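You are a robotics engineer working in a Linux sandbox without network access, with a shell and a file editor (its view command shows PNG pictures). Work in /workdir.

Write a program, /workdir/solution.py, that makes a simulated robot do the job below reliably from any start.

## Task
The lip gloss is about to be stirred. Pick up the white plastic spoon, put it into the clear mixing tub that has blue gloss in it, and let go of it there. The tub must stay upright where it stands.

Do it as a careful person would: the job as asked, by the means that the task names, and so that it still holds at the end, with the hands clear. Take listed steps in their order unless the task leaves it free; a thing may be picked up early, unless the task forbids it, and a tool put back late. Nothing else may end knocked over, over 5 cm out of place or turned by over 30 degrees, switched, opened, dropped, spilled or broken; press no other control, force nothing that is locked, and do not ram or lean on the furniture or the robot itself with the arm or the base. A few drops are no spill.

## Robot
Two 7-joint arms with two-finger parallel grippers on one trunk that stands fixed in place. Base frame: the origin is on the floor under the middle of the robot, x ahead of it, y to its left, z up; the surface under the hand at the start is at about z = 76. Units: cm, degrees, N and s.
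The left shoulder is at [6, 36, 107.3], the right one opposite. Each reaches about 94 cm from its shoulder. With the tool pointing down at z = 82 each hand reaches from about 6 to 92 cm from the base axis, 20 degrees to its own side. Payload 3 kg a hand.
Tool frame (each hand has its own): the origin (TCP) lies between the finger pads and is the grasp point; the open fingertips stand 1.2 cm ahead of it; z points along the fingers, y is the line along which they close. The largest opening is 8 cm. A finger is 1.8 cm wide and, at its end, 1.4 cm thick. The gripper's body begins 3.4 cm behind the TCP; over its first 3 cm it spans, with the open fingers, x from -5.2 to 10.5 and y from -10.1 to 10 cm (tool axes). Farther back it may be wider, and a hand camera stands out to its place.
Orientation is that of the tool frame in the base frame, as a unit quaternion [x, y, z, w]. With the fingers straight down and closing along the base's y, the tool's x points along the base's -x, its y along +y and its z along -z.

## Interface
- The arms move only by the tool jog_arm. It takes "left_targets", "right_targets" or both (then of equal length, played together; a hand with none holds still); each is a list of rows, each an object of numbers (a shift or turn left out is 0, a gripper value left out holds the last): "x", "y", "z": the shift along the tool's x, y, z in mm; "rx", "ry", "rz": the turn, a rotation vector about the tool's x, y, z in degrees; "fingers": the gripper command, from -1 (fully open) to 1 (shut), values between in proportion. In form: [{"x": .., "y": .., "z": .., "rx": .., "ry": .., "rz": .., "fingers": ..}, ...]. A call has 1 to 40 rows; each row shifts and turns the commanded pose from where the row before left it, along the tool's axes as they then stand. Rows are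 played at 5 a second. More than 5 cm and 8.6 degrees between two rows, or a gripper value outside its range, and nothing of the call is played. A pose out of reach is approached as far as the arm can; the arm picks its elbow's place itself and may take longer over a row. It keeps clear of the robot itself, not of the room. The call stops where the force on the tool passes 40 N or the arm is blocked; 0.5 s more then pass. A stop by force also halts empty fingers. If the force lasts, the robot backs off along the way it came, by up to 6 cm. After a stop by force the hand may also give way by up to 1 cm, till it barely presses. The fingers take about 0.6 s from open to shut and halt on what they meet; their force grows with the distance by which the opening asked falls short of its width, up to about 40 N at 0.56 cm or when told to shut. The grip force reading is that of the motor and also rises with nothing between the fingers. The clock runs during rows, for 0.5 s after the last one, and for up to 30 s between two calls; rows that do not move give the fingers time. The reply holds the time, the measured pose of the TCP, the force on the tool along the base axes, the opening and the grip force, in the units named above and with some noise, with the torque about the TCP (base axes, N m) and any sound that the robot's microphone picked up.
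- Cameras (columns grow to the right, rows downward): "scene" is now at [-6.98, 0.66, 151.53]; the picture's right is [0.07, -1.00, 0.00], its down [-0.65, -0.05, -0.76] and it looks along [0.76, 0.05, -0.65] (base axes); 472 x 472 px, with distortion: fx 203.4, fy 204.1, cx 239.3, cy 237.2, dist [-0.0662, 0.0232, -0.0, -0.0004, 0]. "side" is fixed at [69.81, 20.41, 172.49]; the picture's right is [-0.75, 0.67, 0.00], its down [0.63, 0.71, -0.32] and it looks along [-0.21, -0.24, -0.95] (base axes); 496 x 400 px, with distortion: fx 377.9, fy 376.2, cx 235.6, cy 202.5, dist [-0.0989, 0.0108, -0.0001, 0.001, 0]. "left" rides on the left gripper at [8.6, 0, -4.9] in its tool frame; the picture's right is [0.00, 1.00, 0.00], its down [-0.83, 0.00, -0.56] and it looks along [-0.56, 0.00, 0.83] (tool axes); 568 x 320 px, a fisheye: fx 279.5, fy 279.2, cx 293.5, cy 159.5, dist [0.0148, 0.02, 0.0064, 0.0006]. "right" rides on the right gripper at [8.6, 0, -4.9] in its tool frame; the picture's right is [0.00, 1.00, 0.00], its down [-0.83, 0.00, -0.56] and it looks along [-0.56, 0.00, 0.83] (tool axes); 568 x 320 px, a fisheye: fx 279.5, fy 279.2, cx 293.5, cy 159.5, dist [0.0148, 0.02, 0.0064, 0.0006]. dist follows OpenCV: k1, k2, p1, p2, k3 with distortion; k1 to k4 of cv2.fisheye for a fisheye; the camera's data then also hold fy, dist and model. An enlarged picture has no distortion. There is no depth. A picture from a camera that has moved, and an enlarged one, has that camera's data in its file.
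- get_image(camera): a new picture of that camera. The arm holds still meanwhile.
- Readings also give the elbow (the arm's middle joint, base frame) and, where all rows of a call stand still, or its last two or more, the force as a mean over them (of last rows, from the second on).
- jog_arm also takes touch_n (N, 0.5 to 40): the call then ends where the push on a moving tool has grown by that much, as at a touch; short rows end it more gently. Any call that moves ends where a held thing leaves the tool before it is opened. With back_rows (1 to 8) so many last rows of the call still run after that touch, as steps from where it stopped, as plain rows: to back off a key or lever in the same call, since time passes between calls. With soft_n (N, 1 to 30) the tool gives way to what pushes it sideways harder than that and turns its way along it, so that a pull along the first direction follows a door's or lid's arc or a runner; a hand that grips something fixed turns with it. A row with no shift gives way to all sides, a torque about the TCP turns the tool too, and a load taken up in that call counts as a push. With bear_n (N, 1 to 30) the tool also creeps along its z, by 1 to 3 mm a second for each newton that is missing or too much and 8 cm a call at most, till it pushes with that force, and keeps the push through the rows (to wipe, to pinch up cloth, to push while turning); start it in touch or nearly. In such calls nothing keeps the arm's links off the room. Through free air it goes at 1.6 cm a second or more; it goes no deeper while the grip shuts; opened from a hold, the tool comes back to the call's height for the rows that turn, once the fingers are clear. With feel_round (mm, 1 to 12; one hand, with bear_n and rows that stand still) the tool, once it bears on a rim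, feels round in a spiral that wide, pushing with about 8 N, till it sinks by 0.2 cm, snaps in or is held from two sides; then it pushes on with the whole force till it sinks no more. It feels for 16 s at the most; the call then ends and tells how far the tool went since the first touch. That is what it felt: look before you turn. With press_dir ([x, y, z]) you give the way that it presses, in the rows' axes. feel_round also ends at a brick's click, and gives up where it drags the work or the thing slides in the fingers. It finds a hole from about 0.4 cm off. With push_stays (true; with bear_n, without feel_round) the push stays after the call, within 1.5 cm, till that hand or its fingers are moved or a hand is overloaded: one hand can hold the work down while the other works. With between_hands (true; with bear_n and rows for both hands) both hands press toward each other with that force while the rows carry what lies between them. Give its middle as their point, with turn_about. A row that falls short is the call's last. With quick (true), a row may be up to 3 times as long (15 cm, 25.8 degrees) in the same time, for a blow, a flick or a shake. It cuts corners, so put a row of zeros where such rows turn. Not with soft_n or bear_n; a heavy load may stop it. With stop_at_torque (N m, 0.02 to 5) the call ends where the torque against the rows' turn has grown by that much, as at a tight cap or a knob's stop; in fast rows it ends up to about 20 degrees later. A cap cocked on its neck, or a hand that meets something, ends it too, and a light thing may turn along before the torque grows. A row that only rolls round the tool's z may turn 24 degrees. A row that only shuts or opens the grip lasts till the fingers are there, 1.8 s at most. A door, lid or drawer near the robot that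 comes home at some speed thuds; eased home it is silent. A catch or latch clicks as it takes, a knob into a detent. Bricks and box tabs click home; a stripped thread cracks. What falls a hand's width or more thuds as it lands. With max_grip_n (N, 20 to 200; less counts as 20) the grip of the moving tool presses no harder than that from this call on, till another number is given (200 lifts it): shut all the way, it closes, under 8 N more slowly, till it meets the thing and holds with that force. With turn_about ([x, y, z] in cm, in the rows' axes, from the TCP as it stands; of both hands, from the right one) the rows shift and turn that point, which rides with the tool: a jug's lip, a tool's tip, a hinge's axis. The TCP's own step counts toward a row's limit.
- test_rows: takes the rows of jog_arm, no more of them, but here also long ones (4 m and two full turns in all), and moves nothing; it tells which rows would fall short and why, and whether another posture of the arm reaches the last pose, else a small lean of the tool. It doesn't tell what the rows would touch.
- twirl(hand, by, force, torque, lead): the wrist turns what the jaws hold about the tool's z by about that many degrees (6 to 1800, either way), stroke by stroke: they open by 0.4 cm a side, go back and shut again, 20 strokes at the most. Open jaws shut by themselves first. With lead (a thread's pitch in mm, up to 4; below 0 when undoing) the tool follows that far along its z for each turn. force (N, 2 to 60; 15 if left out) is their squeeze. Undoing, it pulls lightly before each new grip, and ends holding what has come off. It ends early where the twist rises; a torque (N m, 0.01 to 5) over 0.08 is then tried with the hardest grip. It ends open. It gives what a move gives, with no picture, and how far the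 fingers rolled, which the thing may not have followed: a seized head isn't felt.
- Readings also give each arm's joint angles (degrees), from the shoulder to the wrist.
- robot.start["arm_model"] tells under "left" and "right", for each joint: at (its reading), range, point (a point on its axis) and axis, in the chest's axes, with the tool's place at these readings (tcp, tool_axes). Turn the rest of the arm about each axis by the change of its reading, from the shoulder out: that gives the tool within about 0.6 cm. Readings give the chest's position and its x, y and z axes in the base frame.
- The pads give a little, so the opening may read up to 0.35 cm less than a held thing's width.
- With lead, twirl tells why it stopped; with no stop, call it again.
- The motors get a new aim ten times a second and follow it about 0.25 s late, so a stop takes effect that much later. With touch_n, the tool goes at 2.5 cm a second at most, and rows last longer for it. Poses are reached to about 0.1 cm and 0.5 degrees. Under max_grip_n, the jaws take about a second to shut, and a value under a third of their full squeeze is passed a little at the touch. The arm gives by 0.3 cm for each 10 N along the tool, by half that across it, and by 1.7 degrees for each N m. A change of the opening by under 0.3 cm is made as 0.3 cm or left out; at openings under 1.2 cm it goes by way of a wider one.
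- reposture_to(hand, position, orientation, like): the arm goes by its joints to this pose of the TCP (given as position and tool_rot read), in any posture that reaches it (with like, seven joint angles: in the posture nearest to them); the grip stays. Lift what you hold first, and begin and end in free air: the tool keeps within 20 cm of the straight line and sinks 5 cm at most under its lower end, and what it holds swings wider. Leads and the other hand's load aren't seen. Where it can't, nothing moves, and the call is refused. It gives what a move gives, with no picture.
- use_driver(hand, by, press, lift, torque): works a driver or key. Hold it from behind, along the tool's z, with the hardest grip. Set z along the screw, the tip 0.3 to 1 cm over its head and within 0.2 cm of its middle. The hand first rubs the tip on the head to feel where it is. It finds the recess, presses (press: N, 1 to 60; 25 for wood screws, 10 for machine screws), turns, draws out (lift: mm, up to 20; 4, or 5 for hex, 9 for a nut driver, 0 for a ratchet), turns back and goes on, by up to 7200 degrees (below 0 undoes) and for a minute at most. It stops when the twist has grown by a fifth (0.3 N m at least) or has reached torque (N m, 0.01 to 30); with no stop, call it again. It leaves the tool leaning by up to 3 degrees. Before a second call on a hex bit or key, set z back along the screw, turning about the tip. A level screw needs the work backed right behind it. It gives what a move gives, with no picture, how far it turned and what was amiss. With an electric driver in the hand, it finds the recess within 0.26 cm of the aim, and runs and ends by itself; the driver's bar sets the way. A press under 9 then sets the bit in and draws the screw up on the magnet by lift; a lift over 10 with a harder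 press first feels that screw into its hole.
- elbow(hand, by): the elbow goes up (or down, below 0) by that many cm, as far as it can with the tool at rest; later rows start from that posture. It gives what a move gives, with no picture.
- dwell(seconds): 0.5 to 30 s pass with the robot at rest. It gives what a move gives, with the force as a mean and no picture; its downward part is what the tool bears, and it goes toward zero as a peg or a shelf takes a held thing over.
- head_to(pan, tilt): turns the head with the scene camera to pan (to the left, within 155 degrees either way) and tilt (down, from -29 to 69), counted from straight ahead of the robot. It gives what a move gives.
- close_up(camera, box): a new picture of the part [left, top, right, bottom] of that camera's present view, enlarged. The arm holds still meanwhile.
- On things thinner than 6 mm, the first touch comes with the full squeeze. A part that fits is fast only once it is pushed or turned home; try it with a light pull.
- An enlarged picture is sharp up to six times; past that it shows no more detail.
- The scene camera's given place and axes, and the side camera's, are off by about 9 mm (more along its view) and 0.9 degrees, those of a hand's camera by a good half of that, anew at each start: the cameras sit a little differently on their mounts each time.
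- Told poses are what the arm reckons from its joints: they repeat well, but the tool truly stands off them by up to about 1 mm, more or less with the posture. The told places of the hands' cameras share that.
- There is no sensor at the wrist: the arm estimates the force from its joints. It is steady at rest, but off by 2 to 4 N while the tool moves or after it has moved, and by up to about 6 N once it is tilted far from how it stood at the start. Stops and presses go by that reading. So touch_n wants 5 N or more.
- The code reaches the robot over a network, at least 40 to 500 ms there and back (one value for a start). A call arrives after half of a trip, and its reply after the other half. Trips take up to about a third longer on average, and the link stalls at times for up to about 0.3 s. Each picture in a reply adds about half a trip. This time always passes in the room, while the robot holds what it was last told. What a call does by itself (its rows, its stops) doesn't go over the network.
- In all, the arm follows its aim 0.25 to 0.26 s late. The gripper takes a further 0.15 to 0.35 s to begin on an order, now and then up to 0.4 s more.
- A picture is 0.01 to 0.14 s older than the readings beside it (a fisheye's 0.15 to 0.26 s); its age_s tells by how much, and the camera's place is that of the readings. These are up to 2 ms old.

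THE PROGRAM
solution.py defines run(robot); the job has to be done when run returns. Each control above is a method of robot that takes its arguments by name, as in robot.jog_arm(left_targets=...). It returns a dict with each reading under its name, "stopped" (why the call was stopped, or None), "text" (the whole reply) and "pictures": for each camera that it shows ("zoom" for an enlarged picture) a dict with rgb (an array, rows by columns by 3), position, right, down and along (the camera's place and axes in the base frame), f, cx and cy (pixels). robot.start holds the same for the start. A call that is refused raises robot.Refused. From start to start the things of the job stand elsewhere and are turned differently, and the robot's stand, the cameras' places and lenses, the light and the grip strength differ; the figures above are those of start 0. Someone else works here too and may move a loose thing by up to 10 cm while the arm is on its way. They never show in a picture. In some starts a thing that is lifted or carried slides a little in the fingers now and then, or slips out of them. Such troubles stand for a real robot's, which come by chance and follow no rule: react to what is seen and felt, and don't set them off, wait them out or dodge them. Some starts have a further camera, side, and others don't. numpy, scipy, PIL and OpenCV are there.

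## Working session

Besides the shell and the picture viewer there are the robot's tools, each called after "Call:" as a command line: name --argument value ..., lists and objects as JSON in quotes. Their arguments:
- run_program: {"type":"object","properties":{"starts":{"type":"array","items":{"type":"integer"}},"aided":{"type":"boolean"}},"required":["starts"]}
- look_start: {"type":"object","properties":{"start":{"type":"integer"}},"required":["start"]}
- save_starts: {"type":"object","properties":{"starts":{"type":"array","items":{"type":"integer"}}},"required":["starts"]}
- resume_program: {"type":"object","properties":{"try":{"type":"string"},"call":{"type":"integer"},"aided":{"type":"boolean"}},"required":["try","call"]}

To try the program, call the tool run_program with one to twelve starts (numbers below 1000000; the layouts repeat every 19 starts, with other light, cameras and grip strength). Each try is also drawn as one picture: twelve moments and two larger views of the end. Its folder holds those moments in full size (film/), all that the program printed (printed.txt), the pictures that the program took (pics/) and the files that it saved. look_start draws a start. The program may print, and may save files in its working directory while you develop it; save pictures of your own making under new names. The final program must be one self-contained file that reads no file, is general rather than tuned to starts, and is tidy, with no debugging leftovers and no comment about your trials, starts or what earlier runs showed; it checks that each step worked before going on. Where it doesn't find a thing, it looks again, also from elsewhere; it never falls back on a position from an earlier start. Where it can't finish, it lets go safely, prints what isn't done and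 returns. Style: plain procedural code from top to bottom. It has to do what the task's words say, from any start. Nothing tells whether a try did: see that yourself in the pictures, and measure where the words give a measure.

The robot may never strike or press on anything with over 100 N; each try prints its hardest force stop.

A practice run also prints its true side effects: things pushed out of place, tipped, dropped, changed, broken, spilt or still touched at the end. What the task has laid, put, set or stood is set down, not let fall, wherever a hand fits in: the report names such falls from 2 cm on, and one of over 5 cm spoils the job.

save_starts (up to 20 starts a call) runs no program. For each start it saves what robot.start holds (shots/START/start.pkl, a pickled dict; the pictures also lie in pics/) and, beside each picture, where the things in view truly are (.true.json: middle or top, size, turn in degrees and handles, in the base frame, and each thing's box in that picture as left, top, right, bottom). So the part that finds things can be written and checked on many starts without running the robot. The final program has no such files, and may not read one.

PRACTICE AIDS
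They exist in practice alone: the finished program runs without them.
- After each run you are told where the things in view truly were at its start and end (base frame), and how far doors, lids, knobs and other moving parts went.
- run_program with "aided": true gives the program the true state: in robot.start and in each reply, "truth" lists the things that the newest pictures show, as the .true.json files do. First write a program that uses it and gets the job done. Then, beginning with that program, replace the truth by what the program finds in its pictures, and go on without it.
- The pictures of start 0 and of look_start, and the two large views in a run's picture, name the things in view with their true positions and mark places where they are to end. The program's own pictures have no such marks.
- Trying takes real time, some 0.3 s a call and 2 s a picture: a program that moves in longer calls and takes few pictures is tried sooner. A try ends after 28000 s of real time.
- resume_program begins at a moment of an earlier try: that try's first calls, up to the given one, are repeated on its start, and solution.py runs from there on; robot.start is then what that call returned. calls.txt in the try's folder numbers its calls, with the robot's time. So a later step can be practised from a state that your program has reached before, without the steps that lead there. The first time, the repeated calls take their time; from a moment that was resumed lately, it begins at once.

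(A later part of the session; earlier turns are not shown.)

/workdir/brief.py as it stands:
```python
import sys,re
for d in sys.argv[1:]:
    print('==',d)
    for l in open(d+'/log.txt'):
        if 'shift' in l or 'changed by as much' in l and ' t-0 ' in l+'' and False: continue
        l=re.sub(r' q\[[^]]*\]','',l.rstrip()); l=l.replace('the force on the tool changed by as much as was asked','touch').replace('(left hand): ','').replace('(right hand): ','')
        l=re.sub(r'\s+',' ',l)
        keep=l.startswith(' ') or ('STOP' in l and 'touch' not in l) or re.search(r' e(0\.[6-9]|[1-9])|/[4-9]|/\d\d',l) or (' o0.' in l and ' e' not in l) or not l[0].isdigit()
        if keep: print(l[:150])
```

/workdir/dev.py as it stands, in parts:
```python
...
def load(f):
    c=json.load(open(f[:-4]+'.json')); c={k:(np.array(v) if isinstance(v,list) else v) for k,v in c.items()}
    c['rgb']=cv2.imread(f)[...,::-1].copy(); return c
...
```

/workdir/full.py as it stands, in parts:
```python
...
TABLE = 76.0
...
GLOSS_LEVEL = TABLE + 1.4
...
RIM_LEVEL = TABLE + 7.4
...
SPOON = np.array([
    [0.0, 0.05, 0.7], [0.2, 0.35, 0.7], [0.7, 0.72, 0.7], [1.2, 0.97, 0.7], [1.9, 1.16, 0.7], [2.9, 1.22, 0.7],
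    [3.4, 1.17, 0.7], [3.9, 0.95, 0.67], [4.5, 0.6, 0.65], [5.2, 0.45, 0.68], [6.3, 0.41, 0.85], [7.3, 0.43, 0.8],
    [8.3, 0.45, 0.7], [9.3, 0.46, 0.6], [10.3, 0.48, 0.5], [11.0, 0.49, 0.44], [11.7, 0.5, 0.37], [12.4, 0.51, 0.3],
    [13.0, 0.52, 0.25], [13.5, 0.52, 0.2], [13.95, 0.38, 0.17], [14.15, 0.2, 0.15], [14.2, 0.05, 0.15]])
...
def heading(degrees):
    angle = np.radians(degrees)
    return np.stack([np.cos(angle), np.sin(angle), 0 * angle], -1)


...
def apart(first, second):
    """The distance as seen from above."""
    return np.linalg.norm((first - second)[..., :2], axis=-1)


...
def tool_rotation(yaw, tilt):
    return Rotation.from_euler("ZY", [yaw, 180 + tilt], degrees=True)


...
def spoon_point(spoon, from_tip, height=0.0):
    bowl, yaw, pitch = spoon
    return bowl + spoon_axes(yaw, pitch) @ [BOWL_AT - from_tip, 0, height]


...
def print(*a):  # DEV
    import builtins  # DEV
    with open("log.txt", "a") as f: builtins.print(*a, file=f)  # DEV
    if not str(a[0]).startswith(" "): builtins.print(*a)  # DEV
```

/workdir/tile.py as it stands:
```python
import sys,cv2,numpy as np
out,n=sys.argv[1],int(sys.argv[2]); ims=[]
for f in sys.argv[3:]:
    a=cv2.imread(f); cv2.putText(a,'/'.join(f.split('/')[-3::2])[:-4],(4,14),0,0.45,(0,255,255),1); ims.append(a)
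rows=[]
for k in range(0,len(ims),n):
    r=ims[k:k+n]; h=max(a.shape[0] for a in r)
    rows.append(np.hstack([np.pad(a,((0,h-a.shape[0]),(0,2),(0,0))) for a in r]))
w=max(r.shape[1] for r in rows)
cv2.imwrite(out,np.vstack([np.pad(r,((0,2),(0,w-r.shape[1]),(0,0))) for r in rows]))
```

Call:
run_program --starts '[9,10,11,12,13,17,21,22]' --aided true

```text
start 9: the program ran to its end; ended at 174 s after 87 calls; force stops 0; side effects: none; picture: runs/010_start9/film.png
truly, at the start (base frame, cm): plastic spoon middle [55.8, -7.9, 76.2], turned -82.0 degrees; mixing tub middle [76.0, 10.0, 79.9], turned -76.0 degrees; pigment pouch middle [71.1, -33.1, 76.3], turned -86.0 degrees; red pouch zip middle [75.2, -32.8, 76.3], turned to -0.0 degrees (shut 0.0, open 70.0); kitchen scale tare button middle [67.4, 45.5, 77.9], slid to -0.0 (shut 0.0, open 0.2); pigment pouch middle [70.8, -43.8, 76.3], turned -93.0 degrees; purple pouch zip middle [75.0, -44.0, 76.3], turned to -0.0 degrees (shut 0.0, open 70.0); work towel middle [82.8, 5.0, 76.3], its own corners [[63.8, 35.1, 76.3], [63.8, -24.9, 76.3], [101.9, -25.0, 76.3], [101.8, 35.0, 76.3]], 100% lying open; blue pouch zip middle [76.7, -0.9, 76.8], turned to -0.0 degrees (shut 0.0, open 70.0); pigment pouch middle [73.9, -4.0, 76.8], turned -42.0 degrees; kitchen scale middle [76.0, 51.0, 76.9], turned -90.0 degrees; filler lever middle [93.9, -45.1, 97.9], turned to -0.0 degrees (shut 0.0, open 50.0)
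truly, at the end (base frame, cm): plastic spoon middle [78.6, 9.0, 80.5], turned 160.0 degrees; mixing tub middle [76.0, 10.0, 79.9], turned -77.0 degrees
truly, parts that move: red pouch zip turns from 0 (shut) to 70 (open) degrees: -0 at the start, -0 to -0 on the way, -0 at the end; kitchen scale tare button slides from 0 (shut) to 2 (open) mm: -0 at the start, -0 to -0 on the way, -0 at the end; purple pouch zip turns from 0 (shut) to 70 (open) degrees: -0 at the start, -0 to -0 on the way, -0 at the end; blue pouch zip turns from 0 (shut) to 70 (open) degrees: -0 at the start, -0 to -0 on the way, -0 at the end; filler lever turns from 0 (shut) to 50 (open) degrees: -0 at the start, -0 to -0 on the way, -0 at the end
Done: the spoon stands in the gloss.

start 10: the program ran to its end; ended at 139 s after 89 calls; force stops 0; side effects: none; picture: runs/010_start10/film.png
truly, at the start (base frame, cm): plastic spoon middle [63.6, -9.1, 76.2], turned -118.0 degrees; mixing tub middle [81.0, 10.0, 79.9], turned -76.0 degrees; kitchen scale tare button middle [72.4, 45.5, 77.9], slid to -0.0 (shut 0.0, open 0.2)
truly, at the end (base frame, cm): plastic spoon middle [82.4, 9.0, 80.4], turned 160.0 degrees; mixing tub middle [80.1, 10.1, 79.9], turned -75.0 degrees
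truly, parts that move: kitchen scale tare button slides from 0 (shut) to 2 (open) mm: -0 at the start, -0 to -0 on the way, -0 at the end; blue pouch zip turns from 0 (shut) to 70 (open) degrees: -0 at the start, -0 to -0 on the way, -0 at the end; red pouch zip turns from 0 (shut) to 70 (open) degrees: -0 at the start, -0 to -0 on the way, -0 at the end; purple pouch zip turns from 0 (shut) to 70 (open) degrees: -0 at the start, -0 to -0 on the way, -0 at the end
Done: the spoon stands in the gloss.

start 11: the program ran to its end; ended at 149 s after 108 calls; force stops 0; side effects: spoon was dropped, not set down; plastic spoon was let fall 14 cm into its place; picture: runs/010_start11/film.png
truly, at the start (base frame, cm): plastic spoon middle [38.4, -5.9, 76.2], turned -74.0 degrees; mixing tub middle [71.0, 10.0, 79.9], turned -76.0 degrees; pigment pouch middle [66.1, -33.1, 76.3], turned -86.0 degrees; red pouch zip middle [70.2, -32.8, 76.3], turned to -0.0 degrees (shut 0.0, open 70.0); pigment pouch middle [68.9, -4.0, 76.8], turned -42.0 degrees; pigment pouch middle [65.8, -43.8, 76.3], turned -93.0 degrees; blue pouch zip middle [71.7, -0.9, 76.8], turned to -0.0 degrees (shut 0.0, open 70.0); purple pouch zip middle [70.0, -44.0, 76.3], turned to -0.0 degrees (shut 0.0, open 70.0); filler lever middle [88.9, -45.1, 97.9], turned to -0.0 degrees (shut 0.0, open 50.0); kitchen scale tare button middle [62.4, 45.5, 77.9], slid to -0.0 (shut 0.0, open 0.2); foil pouch middle [84.5, -5.7, 77.6], turned -12.0 degrees
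truly, at the end (base frame, cm): plastic spoon middle [60.0, 10.3, 76.5], turned 123.0 degrees; mixing tub middle [71.0, 10.0, 79.9], turned -76.0 degrees; kitchen scale tare button middle [62.4, 45.5, 77.9], slid to -0.0 (shut 0.0, open 0.2); pigment pouch middle [65.8, -43.8, 76.3], turned -93.0 degrees
truly, parts that move: red pouch zip turns from 0 (shut) to 70 (open) degrees: -0 at the start, -0 to -0 on the way, -0 at the end; blue pouch zip turns from 0 (shut) to 70 (open) degrees: -0 at the start, -0 to -0 on the way, -0 at the end; purple pouch zip turns from 0 (shut) to 70 (open) degrees: -0 at the start, -0 to -0 on the way, -0 at the end; filler lever turns from 0 (shut) to 50 (open) degrees: -0 at the start, -0 to -0 on the way, -0 at the end; kitchen scale tare button slides from 0 (shut) to 2 (open) mm: -0 at the start, -0 to -0 on the way, -0 at the end
Not done: the spoon is not in the tub; the spoon could not be brought there.

start 12: the program ran to its end; ended at 182 s after 94 calls; force stops 0; side effects: none; picture: runs/010_start12/film.png
truly, at the start (base frame, cm): plastic spoon middle [52.2, -6.6, 76.2], turned 11.0 degrees; mixing tub middle [81.0, 15.0, 79.9], turned -76.0 degrees; kitchen scale tare button middle [72.4, 50.5, 77.9], slid to -0.0 (shut 0.0, open 0.2); pigment pouch middle [76.1, -28.1, 76.3], turned -86.0 degrees; blue pouch zip middle [81.7, 4.1, 76.8], turned to -0.0 degrees (shut 0.0, open 70.0); pigment pouch middle [78.9, 1.0, 76.8], turned -42.0 degrees
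truly, at the end (base frame, cm): plastic spoon middle [83.7, 14.3, 80.5], turned 165.0 degrees; mixing tub middle [81.0, 15.0, 79.9], turned -76.0 degrees
truly, parts that move: kitchen scale tare button slides from 0 (shut) to 2 (open) mm: -0 at the start, -0 to -0 on the way, -0 at the end; blue pouch zip turns from 0 (shut) to 70 (open) degrees: -0 at the start, -0 to -0 on the way, -0 at the end; red pouch zip turns from 0 (shut) to 70 (open) degrees: -0 at the start, -0 to -0 on the way, -0 at the end; purple pouch zip turns from 0 (shut) to 70 (open) degrees: -0 at the start, -0 to -0 on the way, -0 at the end
Done: the spoon stands in the gloss.

start 13: the program ran to its end; ended at 61 s after 34 calls; force stops 0; side effects: spoon was dropped, not set down; plastic spoon was let fall 12 cm into its place; picture: runs/010_start13/film.png
truly, at the start (base frame, cm): plastic spoon middle [39.7, -11.8, 76.2], turned 121.0 degrees; mixing tub middle [71.0, 10.0, 79.9], turned -76.0 degrees; kitchen scale tare button middle [62.4, 45.5, 77.9], slid to -0.0 (shut 0.0, open 0.2); pigment pouch middle [66.1, -33.1, 76.3], turned -86.0 degrees; red pouch zip middle [70.2, -32.8, 76.3], turned to -0.0 degrees (shut 0.0, open 70.0); pigment pouch middle [68.9, -4.0, 76.8], turned -42.0 degrees; blue pouch zip middle [71.7, -0.9, 76.8], turned to -0.0 degrees (shut 0.0, open 70.0); work towel middle [77.8, 5.0, 76.3], its own corners [[58.8, 35.1, 76.3], [58.8, -24.9, 76.3], [96.9, -25.0, 76.3], [96.8, 35.0, 76.3]], 100% lying open; pigment pouch middle [65.8, -43.8, 76.3], turned -93.0 degrees; purple pouch zip middle [70.0, -44.0, 76.3], turned to -0.0 degrees (shut 0.0, open 70.0); kitchen scale middle [71.0, 51.0, 76.9], turned -90.0 degrees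; filler lever middle [88.9, -45.1, 97.9], turned to -0.0 degrees (shut 0.0, open 50.0)
truly, at the end (base frame, cm): plastic spoon middle [59.2, 15.2, 76.4], turned 152.0 degrees; mixing tub middle [71.0, 10.0, 79.9], turned -76.0 degrees; kitchen scale tare button middle [62.4, 45.5, 77.9], slid to -0.0 (shut 0.0, open 0.2); pigment pouch middle [65.8, -43.8, 76.3], turned -93.0 degrees
truly, parts that move: kitchen scale tare button slides from 0 (shut) to 2 (open) mm: -0 at the start, -0 to -0 on the way, -0 at the end; red pouch zip turns from 0 (shut) to 70 (open) degrees: -0 at the start, -0 to -0 on the way, -0 at the end; blue pouch zip turns from 0 (shut) to 70 (open) degrees: -0 at the start, -0 to -0 on the way, -0 at the end; purple pouch zip turns from 0 (shut) to 70 (open) degrees: -0 at the start, -0 to -0 on the way, -0 at the end; filler lever turns from 0 (shut) to 50 (open) degrees: -0 at the start, -0 to -0 on the way, -0 at the end
Done: the spoon stands in the gloss.

start 17: the program ran to its end; ended at 165 s after 107 calls; force stops 0; side effects: none; picture: runs/010_start17/film.png
truly, at the start (base frame, cm): plastic spoon middle [53.6, 7.6, 76.2], turned -95.0 degrees; mixing tub middle [76.0, 25.0, 79.9], turned -76.0 degrees; pigment pouch middle [71.1, -18.1, 76.3], turned -86.0 degrees; red pouch zip middle [75.3, -17.8, 76.3], turned to -0.0 degrees (shut 0.0, open 70.0); pigment pouch middle [70.8, -28.8, 76.3], turned -93.0 degrees; filler lever middle [93.9, -30.1, 97.9], turned to -0.0 degrees (shut 0.0, open 50.0); purple pouch zip middle [75.0, -29.0, 76.3], turned to -0.0 degrees (shut 0.0, open 70.0); pigment pouch middle [73.9, 11.1, 76.8], turned -42.0 degrees; blue pouch zip middle [76.7, 14.2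, 76.8], turned to -0.0 degrees (shut 0.0, open 70.0)
truly, at the end (base frame, cm): plastic spoon middle [78.4, 24.6, 80.9], turned 171.0 degrees; mixing tub middle [76.0, 25.0, 79.9], turned -76.0 degrees; alcohol spray trigger middle [66.9, -63.5, 94.0], turned to -0.0 degrees (shut 0.0, open 20.0)
truly, parts that move: red pouch zip turns from 0 (shut) to 70 (open) degrees: -0 at the start, -0 to -0 on the way, -0 at the end; filler lever turns from 0 (shut) to 50 (open) degrees: -0 at the start, -0 to -0 on the way, -0 at the end; purple pouch zip turns from 0 (shut) to 70 (open) degrees: -0 at the start, -0 to -0 on the way, -0 at the end; blue pouch zip turns from 0 (shut) to 70 (open) degrees: -0 at the start, -0 to -0 on the way, -0 at the end; alcohol spray trigger turns from 0 (shut) to 20 (open) degrees: -0 at the start, -0 to -0 on the way, -0 at the end; kitchen scale tare button slides from 0 (shut) to 2 (open) mm: -0 at the start, -0 to -0 on the way, -0 at the end
Done: the spoon stands in the gloss.

start 21: the program ran to its end; ended at 122 s after 109 calls; force stops 0; side effects: spoon was dropped, not set down; plastic spoon was let fall 13 cm into its place; picture: runs/010_start21/film.png
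truly, at the start (base frame, cm): plastic spoon middle [50.5, -18.9, 76.2], turned -41.0 degrees; mixing tub middle [81.0, 20.0, 79.9], turned -76.0 degrees; filler lever middle [98.9, -35.1, 97.9], turned to -0.0 degrees (shut 0.0, open 50.0); pigment pouch middle [75.8, -33.8, 76.3], turned -93.0 degrees; pigment pouch middle [76.1, -23.1, 76.3], turned -86.0 degrees; pigment pouch middle [78.9, 6.0, 76.8], turned -42.0 degrees; purple pouch zip middle [80.0, -34.0, 76.3], turned to -0.0 degrees (shut 0.0, open 70.0); red pouch zip middle [80.2, -22.8, 76.3], turned to -0.0 degrees (shut 0.0, open 70.0); blue pouch zip middle [81.7, 9.1, 76.8], turned to -0.0 degrees (shut 0.0, open 70.0); alcohol spray trigger middle [71.9, -68.5, 94.0], turned to -0.0 degrees (shut 0.0, open 20.0)
truly, at the end (base frame, cm): plastic spoon middle [71.1, 18.3, 76.8], turned 117.0 degrees; mixing tub middle [81.0, 20.0, 79.9], turned -76.0 degrees
truly, parts that move: filler lever turns from 0 (shut) to 50 (open) degrees: -0 at the start, -0 to -0 on the way, -0 at the end; purple pouch zip turns from 0 (shut) to 70 (open) degrees: -0 at the start, -0 to -0 on the way, -0 at the end; red pouch zip turns from 0 (shut) to 70 (open) degrees: -0 at the start, -0 to -0 on the way, -0 at the end; blue pouch zip turns from 0 (shut) to 70 (open) degrees: -0 at the start, -0 to -0 on the way, -0 at the end; alcohol spray trigger turns from 0 (shut) to 20 (open) degrees: -0 at the start, -0 to -0 on the way, -0 at the end; kitchen scale tare button slides from 0 (shut) to 2 (open) mm: -0 at the start, -0 to -0 on the way, -0 at the end
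Not done: the spoon is not in the tub; the spoon could not be brought there.

start 22: the program ran to its end; ended at 118 s after 108 calls; force stops 0; side effects: spoon was dropped, not set down; plastic spoon was let fall 14 cm into its place; picture: runs/010_start22/film.png
truly, at the start (base frame, cm): plastic spoon middle [51.2, 4.1, 76.2], turned -71.0 degrees; mixing tub middle [81.0, 15.0, 79.9], turned -76.0 degrees; pigment pouch middle [76.1, -28.1, 76.3], turned -86.0 degrees; pigment pouch middle [78.9, 1.1, 76.8], turned -42.0 degrees
truly, at the end (base frame, cm): plastic spoon middle [72.2, 21.7, 76.7], turned -166.0 degrees; mixing tub middle [81.0, 15.0, 79.9], turned -76.0 degrees
truly, parts that move: blue pouch zip turns from 0 (shut) to 70 (open) degrees: -0 at the start, -0 to -0 on the way, -0 at the end; kitchen scale tare button slides from 0 (shut) to 2 (open) mm: -0 at the start, -0 to -0 on the way, -0 at the end
Not done: the spoon is not in the tub; the spoon could not be brought there.
```

```bash
cd /workdir; python3 brief.py runs/010_start{9,10,11,12,13,17,21,22} | awk '/==/{print;f=0;n=0} /DROP/{f=1} f&&n<16{print;n++}' | cut -c1-130; for s in 9 10 11 12 13 17 21 22; do grep -A3 DROP runs/010_start$s/log.txt | tail -1 | cut -d'|' -f2; done
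```

```text
== runs/010_start9
 DROP share 0.33
49.9 l [58. 15.5 91.7] y-202 t10 o0.0 |[57.8, 15.6, 76.4] 158 8 |[76.0, 10.0, 79.9] -76 0
61.1 l [ 38. 42. 112.] y-0 t0 o0.0 |[57.8, 15.6, 76.4] 158 8 |[76.0, 10.0, 79.9] -76 0
 survey mid [56.11 14.94 76.2 ] yaw 159.4 pitch 0 0.89 tub [73.71683974 9.35981465 77.4 ]
 hover mid [57.32 15.74 77.05] yaw 158.4 pitch 0 0.9
 hover mid [57.56 15.68 76.67] yaw 157.8 pitch 0 0.92
88.8 l [59.3 15. 77.3] y-22 t-0 o0.71 |[57.8, 15.6, 76.4] 158 8 |[76.0, 10.0, 79.9] -76 0
 spot [48. 5. 76.]
99.3 l [47.9 5. 77.2] y0 t-0 o0.71 e0.7/0 STOP row 17 touch |[46.3, 5.0, 76.4] -180 8 |[76.0, 10.0, 79.9] -76 0
 survey mid [44.5 4.55 76.2 ] yaw 179.6 pitch 0 0.92 tub [73.72740338 9.36156492 77.4 ]
 hover mid [46.45 4.92 76.15] yaw 179.6 pitch 0 0.81
 hover mid [46.4 4.94 76.08] yaw 179.2 pitch 0 0.82
136.4 l [48.2 4.8 77.2] y-181 t-0 o3.21 e0.6/0 STOP row 17 touch |[46.3, 5.0, 76.2] 180 9 |[76.0, 10.0, 79.9] -76 0
140.0 l [48.3 4.9 77.4] y-181 t0 o0.76 |[46.3, 4.9, 76.3] 179 4 |[76.0, 10.0, 79.9] -76 0
 gloss [76.37719385 9.83481002 77.4 ] 0.15837198068595312
 held [-0.09 0.01 -3.53] 0.8
== runs/010_start10
 DROP share 0.43
38.4 l [68.1 14.8 91.8] y-199 t13 o0.0 |[67.8, 15.0, 76.4] 160 8 |[81.0, 10.0, 79.9] -76 0
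 in tub [80.84012077 9.84139412 77.4 ] mid [76.7 -1.28 75.61] yaw 47.5 pitch 0 0.5
 in tub [80.81466987 9.78022356 77.4 ] mid [77.29 -0.33 77.35] yaw 47.6 pitch 0 0.4
 survey mid [68.79 15.15 76.2 ] yaw 161.4 pitch 0 0.71 tub [82.25576306 9.96675885 77.4 ]
 hover mid [67.48 15.25 77.14] yaw 160.7 pitch 0 0.88
 hover mid [67.45 15.14 76.92] yaw 160.5 pitch 0 0.92
71.9 l [66.9 15.3 77.6] y-20 t-0 o0.71 |[67.7, 14.9, 76.4] 159 8 |[81.0, 10.0, 79.9] -76 0
 spot [56. 8. 76.]
80.8 l [56. 8. 77.5] y-0 t0 o0.71 e1.0/0 STOP row 14 touch |[56.9, 7.9, 76.2] 179 9 |[80.1, 10.1, 79.9] -75 0
 survey mid [57.63 7.96 76.2 ] yaw 178.4 pitch 0 0.87 tub [81.34397767 10.05072102 77.4 ]
 hover mid [56.95 7.65 76.05] yaw 179.6 pitch 0 0.75
 hover mid [56.91 7.83 76.04] yaw 179.6 pitch 0 0.81
109.8 l [58.8 7.8 77.2] y-180 t-0 o3.19 e0.6/0 STOP row 17 touch |[56.9, 7.9, 76.2] 179 9 |[80.1, 10.1, 79.9] -75 0
112.3 l [58.8 7.8 77.3] y-181 t0 o0.71 |[56.9, 7.8, 76.3] 179 9 |[80.1, 10.1, 79.9] -75 0
 gloss [79.81142993 9.96172848 77.4 ] 0.15499622535811633
== runs/010_start11
 DROP share 0.74
45.0 l [61.7 12.7 92.5] y-203 t22 o0.0 |[60.0, 10.3, 76.5] 123 16 |[71.0, 10.0, 79.9] -76 0
 in tub [71.16476312 9.93586501 77.4 ] mid [62.71 6.25 75.6 ] yaw 305.1 pitch 0 0.42
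 in tub [71.22822745 9.93756137 77.4 ] mid [62.83 6.15 75.6 ] yaw 305.5 pitch 0 0.4
 survey mid [59.06 9.44 76.2 ] yaw 125.0 pitch 0 0.84 tub [69.92373823 9.1996144 77.4 ]
 survey mid [59.02 9.47 76.2 ] yaw 125.1 pitch 0 0.84 tub [69.92510353 9.20432752 77.4 ]
 survey mid [59.06 9.45 76.2 ] yaw 125.0 pitch 0 0.85 tub [69.92794171 9.22554749 77.4 ]
 survey mid [59.06 9.45 76.2 ] yaw 125.0 pitch 0 0.84 tub [69.9235308 9.20237355 77.4 ]
 survey mid [59.02 9.47 76.2 ] yaw 125.1 pitch 0 0.84 tub [69.92204978 9.20421314 77.4 ]
 survey mid [59.06 9.44 76.2 ] yaw 125.0 pitch 0 0.85 tub [69.92057952 9.21135875 77.4 ]
 survey mid [59.06 9.45 76.2 ] yaw 125.0 pitch 0 0.85 tub [69.92357236 9.21032712 77.4 ]
 survey mid [59.06 9.44 76.2 ] yaw 125.0 pitch 0 0.85 tub [69.92292179 9.20772272 77.4 ]
 survey mid [59.06 9.45 76.2 ] yaw 125.0 pitch 0 0.85 tub [69.92161925 9.21008295 77.4 ]
 survey mid [59.05 9.46 76.2 ] yaw 125.0 pitch 0 0.85 tub [69.91840879 9.20468591 77.4 ]
 survey mid [59.06 9.45 76.2 ] yaw 125.0 pitch 0 0.84 tub [69.92587114 9.20920558 77.4 ]
 survey mid [59.02 9.47 76.2 ] yaw 125.1 pitch 0 0.84 tub [69.92438652 9.19960941 77.4 ]
== runs/010_start12
 DROP share 0.99
47.2 l [74.8 15.9 93. ] y-197 t30 o0.0 |[68.6, 17.1, 79.7] 163 31 |[81.0, 15.0, 79.9] -76 0
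 in tub [80.92850796 14.86883869 77.4 ] mid [83.43 9.38 81.96] yaw -6.5 pitch 50 0.3
 in tub [80.85763647 15.06534621 77.4 ] mid [76.78 4.18 75.61] yaw 47.6 pitch 0 0.49
 survey mid [67.14 17.11 78.76] yaw 163.2 pitch 33 0.9 tub [78.25788817 14.93552095 77.4 ]
 hover mid [68.91 17.01 80.27] yaw 162.2 pitch 35 0.58
 hover mid [68.74 17.04 79.61] yaw 161.7 pitch 34 0.59
91.8 l [69.9 16.6 81.3] y-198 t34 o0.73 |[68.6, 17.1, 79.7] 162 31 |[81.0, 15.0, 79.9] -76 0
 spot [56. 0. 76.]
106.5 l [56. -0.1 77.2] y0 t-0 o0.73 e0.7/0 STOP row 16 touch |[58.0, -0.1, 76.7] 0 5 |[81.0, 15.0, 79.9] -76 0
 survey mid [55.78 0.42 76.2 ] yaw -0.7 pitch 0 0.87 tub [78.20862508 14.95085024 77.4 ]
 hover mid [58.02 -0.24 76.63] yaw -0.9 pitch 0 0.75
 hover mid [58.04 -0.15 76.3 ] yaw -0.8 pitch 0 0.88
146.5 l [56.2 -0.2 77.4] y-1 t-1 o0.7 |[58.0, -0.2, 76.3] -1 10 |[81.0, 15.0, 79.9] -76 0
 gloss [81.06994358 14.92581105 77.4 ] 0.1799205193718177
 held [0.11 0.01 2.48] 0.67
== runs/010_start13
 DROP share 0.56
44.7 l [58.4 16. 92. ] y-201 t17 o0.0 |[59.2, 15.2, 76.4] 152 8 |[71.0, 10.0, 79.9] -76 0
 in tub [70.90413623 10.11352304 77.4 ] mid [65.9 11.52 76.47] yaw 328.6 pitch 0 0.38
 in tub [70.94011804 10.10684953 77.4 ] mid [63.86 13.14 81.26] yaw 329.5 pitch 37 0.51
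Done: the spoon stands in the gloss.
== runs/010_start17
 DROP share 0.49
31.5 l [51.1 26.7 90. ] y-182 t0 o0.0 e9.8/17 STOP row 14 the held thing left the tool |[52.4, 24.6, 76.3] -167 15 |[76.0, 25.0, 7
40.6 l [ 38. 42. 112.] y-0 t0 o0.0 |[52.4, 24.6, 76.2] -168 9 |[76.0, 25.0, 79.9] -76 0
 survey mid [50.75 24.28 76.2 ] yaw 191.3 pitch 0 0.93 tub [74.12807349 24.39214532 77.4 ]
 hover mid [52.36 24.55 76.23] yaw 191.7 pitch 0 0.73
 hover mid [52.33 24.61 75.99] yaw 191.3 pitch 0 0.75
61.6 l [54.2 24.9 77.2] y-169 t-0 o3.19 e0.7/0 STOP row 16 touch |[52.4, 24.6, 76.2] -168 9 |[76.0, 25.0, 79.9] -76 0
64.1 l [54.2 24.9 77.3] y-169 t-0 o0.76 |[52.4, 24.5, 76.3] -169 5 |[76.0, 25.0, 79.9] -76 0
65.5 l [54.2 25. 88.5] y-169 t-0 o0.0 e17.1/37 STOP row 5 the held thing left the tool |[55.7, 24.6, 76.6] -151 175 |[76.0, 25.0, 
 survey mid [53.6 24.15 76.2 ] yaw 208.9 pitch 0 0.82 tub [74.14129758 24.39592838 77.4 ]
 hover mid [55.41 24.56 75.3 ] yaw 209.7 pitch 0 0.84
 hover mid [55.18 24.31 76.85] yaw 209.5 pitch 0 0.87
101.4 l [56.9 25.3 77.4] y29 t0 o0.76 |[55.7, 24.6, 76.6] -151 176 |[76.0, 25.0, 79.9] -76 0
 spot [48. 34. 76.]
110.3 l [48. 34. 77.2] y-0 t-0 o0.73 e0.7/0 STOP row 15 touch |[46.6, 34.0, 76.6] 180 180 |[76.0, 25.0, 79.9] -76 0
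 survey mid [45.27 33.71 76.2 ] yaw 180.9 pitch 0 0.84 tub [74.15492194 24.3906474 77.4 ]
== runs/010_start21
 DROP share 0.88
41.6 l [75.1 22. 92.9] y-191 t26 o0.0 |[71.1, 18.3, 76.8] 117 5 |[81.0, 20.0, 79.9] -76 0
 in tub [80.93028452 19.92571825 77.4 ] mid [84.18 14.32 81.28] yaw 349.8 pitch 53 0.31
 in tub [81.08427132 19.86121667 77.4 ] mid [77.52 9.75 77.12] yaw 47.5 pitch 0 0.39
 survey mid [71.2 19.31 76.2 ] yaw 116.3 pitch 0 0.87 tub [80.93203993 20.91084207 77.4 ]
 survey mid [71.2 19.31 76.2 ] yaw 116.3 pitch 0 0.87 tub [80.9223529 20.9035101 77.4 ]
 survey mid [71.2 19.31 76.2 ] yaw 116.3 pitch 0 0.87 tub [80.90332257 20.90237459 77.4 ]
 survey mid [71.21 19.31 76.2 ] yaw 116.3 pitch 0 0.87 tub [80.89988416 20.90214448 77.4 ]
 survey mid [71.21 19.31 76.2 ] yaw 116.3 pitch 0 0.87 tub [80.90553438 20.89713556 77.4 ]
 survey mid [71.21 19.31 76.2 ] yaw 116.3 pitch 0 0.87 tub [80.91266425 20.90188303 77.4 ]
 survey mid [71.2 19.31 76.2 ] yaw 116.3 pitch 0 0.87 tub [80.93169324 20.90731238 77.4 ]
 survey mid [71.21 19.31 76.2 ] yaw 116.3 pitch 0 0.87 tub [80.92882993 20.91163101 77.4 ]
 survey mid [71.21 19.31 76.2 ] yaw 116.3 pitch 0 0.87 tub [80.91618656 20.9034343 77.4 ]
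 survey mid [71.2 19.31 76.2 ] yaw 116.3 pitch 0 0.87 tub [80.93194666 20.91013688 77.4 ]
 survey mid [71.2 19.31 76.2 ] yaw 116.3 pitch 0 0.87 tub [80.91834043 20.90244692 77.4 ]
 survey mid [71.21 19.31 76.2 ] yaw 116.3 pitch 0 0.87 tub [80.94011792 20.91080557 77.4 ]
== runs/010_start22
 DROP share 0.7
39.0 l [71.4 19. 92.5] y-194 t21 o0.0 |[72.2, 21.7, 76.7] -166 6 |[81.0, 15.0, 79.9] -76 0
 in tub [80.85647672 14.75005991 77.4 ] mid [85.07 9.78 81.74] yaw 1.0 pitch 48 0.25
 in tub [80.85112912 14.6442025 77.4 ] mid [77.48 4.96 78.11] yaw 47.0 pitch 0 0.4
 survey mid [72.35 23.25 76.2 ] yaw 194.4 pitch 0 0.9 tub [80.76754983 16.60927471 77.4 ]
 survey mid [72.34 23.25 76.2 ] yaw 194.5 pitch 0 0.91 tub [80.74820435 16.58410048 77.4 ]
 survey mid [72.34 23.25 76.2 ] yaw 194.5 pitch 0 0.9 tub [80.75941097 16.62157117 77.4 ]
 survey mid [72.34 23.24 76.2 ] yaw 194.4 pitch 0 0.9 tub [80.77189638 16.55904663 77.4 ]
 survey mid [72.34 23.24 76.2 ] yaw 194.4 pitch 0 0.9 tub [80.76742937 16.59575696 77.4 ]
 survey mid [72.35 23.25 76.2 ] yaw 194.5 pitch 0 0.9 tub [80.76088868 16.58031602 77.4 ]
 survey mid [72.35 23.25 76.2 ] yaw 194.7 pitch 0 0.9 tub [80.77591567 16.5919786 77.4 ]
 survey mid [72.34 23.25 76.2 ] yaw 194.6 pitch 0 0.91 tub [80.75993052 16.63249157 77.4 ]
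 survey mid [72.34 23.25 76.2 ] yaw 194.6 pitch 0 0.9 tub [80.75837121 16.59249995 77.4 ]
 survey mid [72.35 23.26 76.2 ] yaw 194.7 pitch 0 0.9 tub [80.79486669 16.60549444 77.4 ]
 survey mid [72.34 23.26 76.2 ] yaw 194.6 pitch 0 0.91 tub [80.75248172 16.60903272 77.4 ]
 survey mid [72.35 23.26 76.2 ] yaw 194.7 pitch 0 0.9 tub [80.74427664 16.59779482 77.4 ]
[57.8, 15.6, 76.4] 158 8 
[67.8, 15.0, 76.4] 160 8 
[60.0, 10.3, 76.5] 123 16 
[68.6, 17.1, 79.7] 163 31 
[59.2, 15.2, 76.4] 152 8 
[52.4, 24.6, 76.2] -168 9 
[71.1, 18.3, 76.8] 117 5 
[72.2, 21.7, 76.7] -166 6 
```

```bash
cd /workdir; f=""; for s in 9 10 11 12 13 17 21 22; do f="$f $(ls runs/010_start$s/pics/*left.png | sed -n 4p)"; done; python3 tile.py v/a2.png 2 $f
```

```text
(no output)
```

View /workdir/v/a2.png

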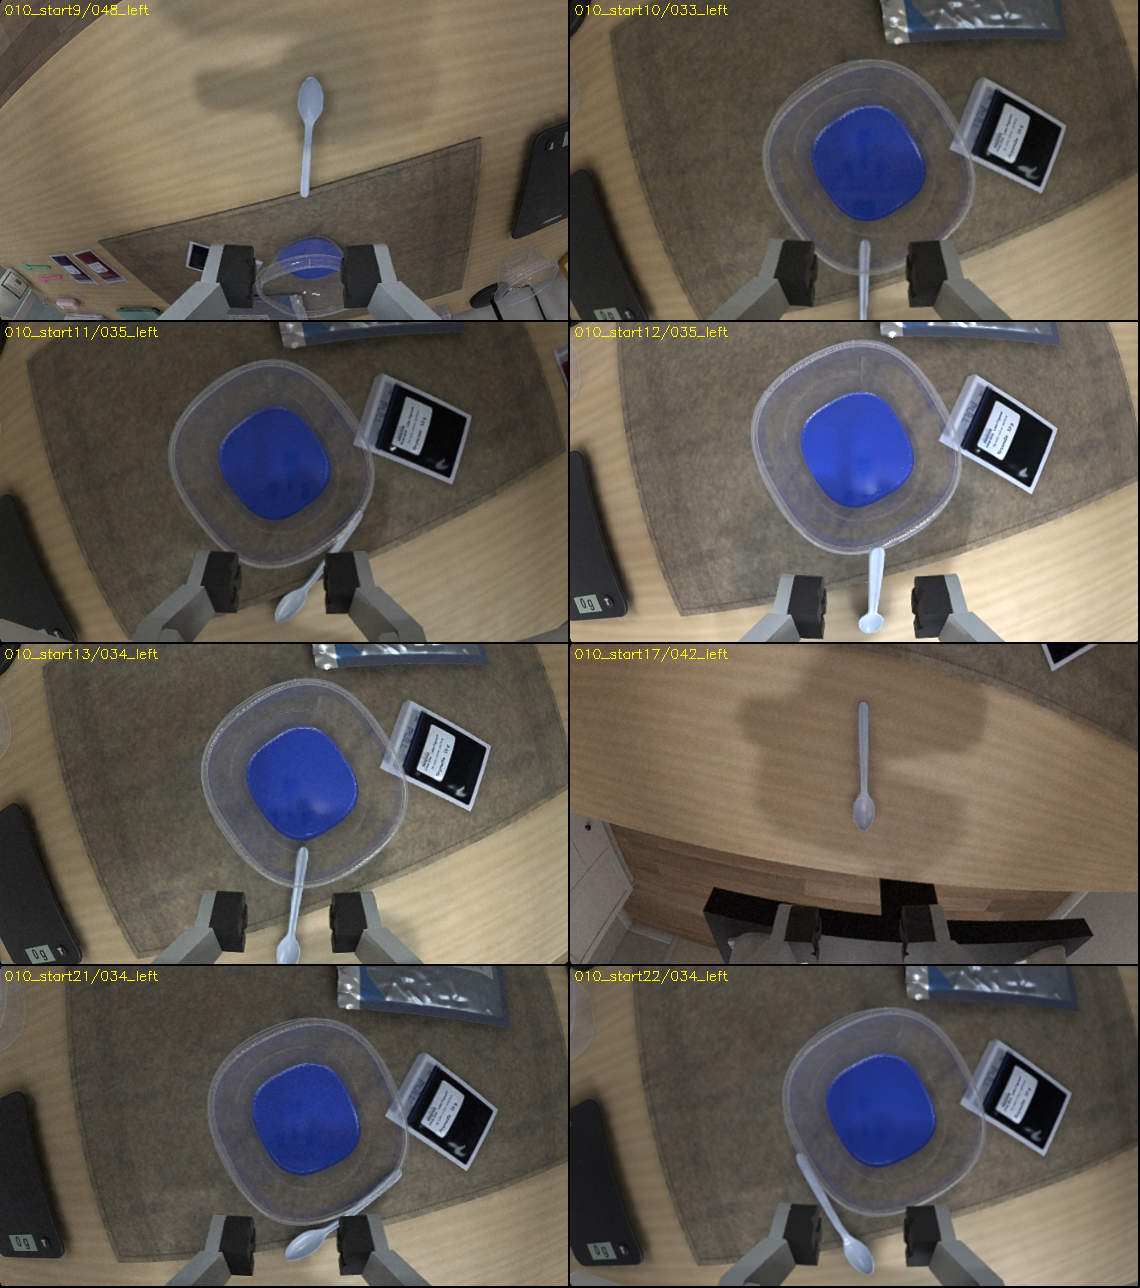

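```bash
cd /workdir; grep -h "in tub" runs/00[6-9]*/log.txt runs/010*/log.txt | awk '{print $NF, $(NF-1)}' | sort -n | tr '\n' ';'; echo; grep -H "left the tool" runs/0*/log.txt | sed -E 's/ q\[[^]]*\]//; s/\(.*hand\): //; s/the held thing left the tool//; s/runs\///; s/log.txt//' | cut -c1-150; cat truth.py | head -30; python3 - <<'E'
import json,glob
d=json.load(open(glob.glob('shots/0/pics/*scene.true.json')[0]))
for t in (d if isinstance(d,list) else d.get('things',d)):
    if t['name'] in('mixing tub','plastic spoon'): print(t)
E
```

```text
0.25 48;0.3 50;0.31 53;0.38 0;0.39 0;0.4 0;0.4 0;0.4 0;0.42 0;0.49 0;0.5 0;0.51 37;0.78 37;0.82 40;0.85 31;0.85 34;0.85 34;0.85 37;0.85 38;0.86 36;0.86 37;0.86 37;0.87 32;0.87 34;0.87 36;0.87 37;0.87 40;0.88 37;0.88 37;0.88 39;0.89 33;0.89 36;0.89 36;0.89 37;0.9 36;0.9 36;0.9 37;0.9 37;0.92 35;0.92 37;
006_start14/:32.0 r [ 55.2 -12.4  83.8] y1 t-0 o0.0 e0.5/1 STOP row 13  |[55.8, -15.6, 76.2] 13 9 |[86.0, 10.0, 79.9] -76 0
006_start14/:65.4 l [56.1 -8.6 82.8] y-33 t-0 o0.0 e35.8/167 STOP row 9  |[55.5, -10.6, 76.2] -20 9 |[86.0, 10.0, 79.9] -76 0
007_start19/:36.1 l [52.3  2.5 86.4] y-88 t-0 o0.0 e28.9/109 STOP row 20  |[52.2, 2.5, 76.2] -87 9 |[76.0, 20.0, 79.9] -76 0
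007_start19/:68.5 l [52.3  6.6 81.6] y-97 t0 o0.0 e28.2/100 STOP row 4  |[52.1, 3.1, 76.2] -87 4 |[76.0, 20.0, 79.9] -76 0
007_start19/:101.5 l [57.  24.3 91.2] y-193 t3 o0.0 e17.7/27 STOP row 18  |[57.8, 26.6, 76.8] 126 48 |[76.0, 20.0, 79.9] -76 0
007_start19/:136.4 l [54.1 21.2 87.1] y-23 t-0 o0.0 e6.0/23 STOP row 9  |[53.5, 22.3, 76.2] -176 8 |[76.0, 20.0, 79.9] -76 0
007_start25/:116.8 l [54.6 35.2 84.6] y-73 t0 o0.0 e26.5/117 STOP row 12  |[54.5, 35.6, 76.2] -58 9 |[81.0, 25.0, 79.9] -76 0
007_start28/:31.3 l [55.   0.7 83.3] y-113 t0 o0.0 e22.9/92 STOP row 7  |[55.2, -2.1, 76.2] -103 9 |[76.0, 10.0, 79.9] -76 0
007_start28/:60.4 l [55.7 -0.3 88.6] y-103 t0 o0.0 e21.2/101 STOP row 5  |[55.8, 0.7, 76.2] -103 9 |[76.0, 10.0, 79.9] -76 0
007_start28/:91.7 l [53.8 18.2 91. ] y-197 t0 o0.0 e19.8/30 STOP row 18  |[56.4, 16.6, 76.3] 174 8 |[76.0, 10.0, 79.9] -76 0
008_start19/:86.4 l [52.6 -5.  86. ] y-60 t0 o0.0 e0.0/0 STOP row 4  |[51.9, -5.6, 76.3] -52 12 |[76.0, 20.0, 79.9] -76 0
008_start19/:113.1 l [52.5 -4.6 86. ] y-61 t0 o0.0 e0.4/1 STOP row 4  |[52.6, -0.1, 76.2] -70 4 |[76.0, 20.0, 79.9] -76 0
008_start19/:154.0 l [52.6 -0.  86.1] y-60 t-0 o0.0 e0.1/0 STOP row 6  |[52.5, 0.2, 76.3] -63 12 |[76.0, 20.0, 79.9] -76 0
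008_start19/:181.2 l [52.6  5.1 86.1] y-90 t-0 o0.0 e0.1/0 STOP row 6  |[52.7, 2.8, 76.3] -83 5 |[76.0, 20.0, 79.9] -76 0
008_start19/:219.3 l [52.5 -0.9 86. ] y-72 t0 o0.0 e4.1/12 STOP row 3  |[52.4, 4.1, 76.2] -88 9 |[76.0, 20.0, 79.9] -76 0
008_start28/:36.3 l [50.7  3.2 86. ] y-85 t-0 o0.0 e1.8/5 STOP row 4  |[50.7, -0.5, 76.2] -72 9 |[76.0, 10.0, 79.9] -76 0
008_start28/:103.3 l [50.7 -5.  86. ] y-60 t-0 o0.0 e0.1/0 STOP row 3  |[50.5, -3.8, 76.2] -64 8 |[76.0, 10.0, 79.9] -76 0
008_start28/:131.3 l [50.8 -1.4 86. ] y-71 t0 o0.0 e3.6/11 STOP row 3  |[51.1, 3.4, 76.2] -81 4 |[76.0, 10.0, 79.9] -76 0
008_start28/:210.8 l [50.7  5.1 85.9] y-90 t-0 o0.0 e0.1/0 STOP row 5  |[50.4, 6.6, 76.2] -90 4 |[76.0, 10.0, 79.9] -76 0
009_start16/:34.7 l [54.7 -5.6 84. ] y-227 t-0 o0.0 e27.2/41 STOP row 7  |[54.7, -10.2, 76.2] 127 9 |[76.0, 10.0, 79.9] -76 0
010_start17/:31.5 l [51.1 26.7 90. ] y-182 t0 o0.0 e9.8/17 STOP row 14  |[52.4, 24.6, 76.3] -167 15 |[76.0, 25.0, 79.9] -76 0
010_start17/:65.5 l [54.2 25.  88.5] y-169 t-0 o0.0 e17.1/37 STOP row 5  |[55.7, 24.6, 76.6] -151 175 |[76.0, 25.0, 79.9] -76 0
import json,glob,numpy as np,re
def shot_truth(i):
    T={}
    for f in glob.glob(f'shots/{i}/pics/*.true.json'):
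        for t in json.load(open(f))['things']: T[t['name']]=t
    return T
def u(d): return np.array([np.cos(np.radians(d)),np.sin(np.radians(d)),0])
def grip_of(t): return np.array(t['centre'])-1.9*u(t['yaw']),t['yaw']
{'name': 'plastic spoon', 'centre': [50.7, -24.6, 76.2], 'size': [14.2, 2.4, 1.2], 'yaw': 46.0, 'tilt': 4, 'foot_top_z': [75.1, 77.3], 'box': [287, 273, 313, 294]}
{'name': 'mixing tub', 'centre': [76.0, 20.0, 79.9], 'size': [14.0, 15.1, 6.8], 'yaw': -76.0, 'tilt': 0, 'foot_top_z': [76.5, 83.4], 'box': [199, 225, 225, 247]}
```

```bash
cd /workdir; cat > t8.py <<'E'
import numpy as np, itertools, full as F
from full import *
tub=np.array([0,0,GLOSS_LEVEL])
HP=np.array([[x, y, z] for x in (-0.9, 0.9) for y, z in [(-5, -2.6), (-3.1, 1.2), (3.1, 1.2), (5, -2.6)]]
    + [[x, y, z] for x in (-2.5, 2.5) for y in np.linspace(-10, 10, 9) for z in (-3.4, -6)]
    + [[x, y, z] for x in (-5.2, 7, 11) for y in (-2.5, 0, 2.5) for z in (-4.5, -6, -8.5)])
def ok(spoon,from_tip,turn,lean,m=0.6):
    a=np.radians(abs(lean)); p=spoon_point(spoon,from_tip,1.2*np.cos(a)+0.9*np.sin(a))
    R=tool_rotation(spoon[1]+turn,lean)
    P=p+R.apply(HP)
    if P[8:,2].min()<spoon[0][2]+0.6: return False
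    P=(P[None]-np.arange(0,9,1.0)[:,None,None]*R.apply([0,0,1])).reshape(-1,3)
    low=P[P[:,2]<RIM_LEVEL+m]
    r=np.minimum(7.8,5.4+0.42*(low[:,2]-TABLE))+m
    return not (apart(low,tub)<r).any()
rng=np.random.default_rng(0); S=[]
while len(S)<150:
    mid=np.array([*rng.uniform(-16,16,2),76.5]); yaw=rng.uniform(0,360)
    sp=(mid+4.7*heading(yaw),yaw,0.0)
    d=min(apart(spoon_point(sp,s),tub)-w for s,w,_ in SPOON)
    if 4.8<d<7: S.append((sp,d))
for name,leans,tips,turns in [('old',(0,-20,20),(9,6.5,12.5),(0,180)),
  ('a',(0,-20,20,-35,35),(9,5.5,12.8),(0,180,30,-30,150,210)),
  ('b',(0,-20,20,-40,40),(9,5.5,12.8),(0,180,35,-35,145,215)),
  ('c',(0,-20,20,-40,40),(9,5.5,12.8,2.4),(0,180,35,-35,145,215)),
  ('d',(0,-20,20,-40,40),(9,5.5,12.8,2.4),(0,180,25,-25,155,205,50,-50,130,230)),
  ('e',(0,-20,20,-40,40),(9,2.4),(0,180,25,-25,155,205,50,-50,130,230)),
  ('f',(0,-20,20,-40,40),(9,2.4),(0,180,35,-35,145,215)),
  ('g',(0,-20,20,-40,40),(9,5.5,12.8),(0,180,25,-25,155,205,50,-50,130,230)),
  ]:
    r=[any(ok(sp,t,u,l) for l in leans for t in tips for u in turns) for sp,d in S]
    print(name,np.mean(r))
for nm,mid,yaw,t in [(11,(60,10.3),123,(71,10)),(21,(71.1,18.3),117,(81,20)),(22,(72.2,21.7),-166,(81,15))]:
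    m=np.array([mid[0]-t[0],mid[1]-t[1],76.5]); sp=(m+4.7*heading(yaw),yaw,0.0)
    print(nm,[(t,u,l) for l in (0,-20,20,-40,40) for t in (9,5.5,12.8,2.4) for u in (0,180,35,-35,145,215) if ok(sp,t,u,l)][:14])
E
python3 t8.py
```

```text
old 0.66
a 0.8933333333333333
b 0.92
c 0.9866666666666667
d 1.0
e 0.9333333333333333
f 0.8933333333333333
g 0.96
11 [(2.4, 180, 0), (2.4, 215, 0), (2.4, 180, -20), (2.4, 215, -20), (5.5, 35, 20), (2.4, 0, 20), (2.4, 35, 20), (9, 35, 40), (5.5, 35, 40), (2.4, 0, 40), (2.4, 35, 40)]
21 [(2.4, 215, -20), (2.4, 35, 20), (5.5, 35, 40), (2.4, 35, 40)]
22 [(2.4, 180, 0), (2.4, 145, 0), (5.5, 145, -20), (2.4, 180, -20), (2.4, 145, -20), (5.5, -35, 20), (2.4, 0, 20), (2.4, -35, 20), (9, -35, 40), (5.5, 0, 40), (5.5, -35, 40), (2.4, 0, 40), (2.4, -35, 40)]
```

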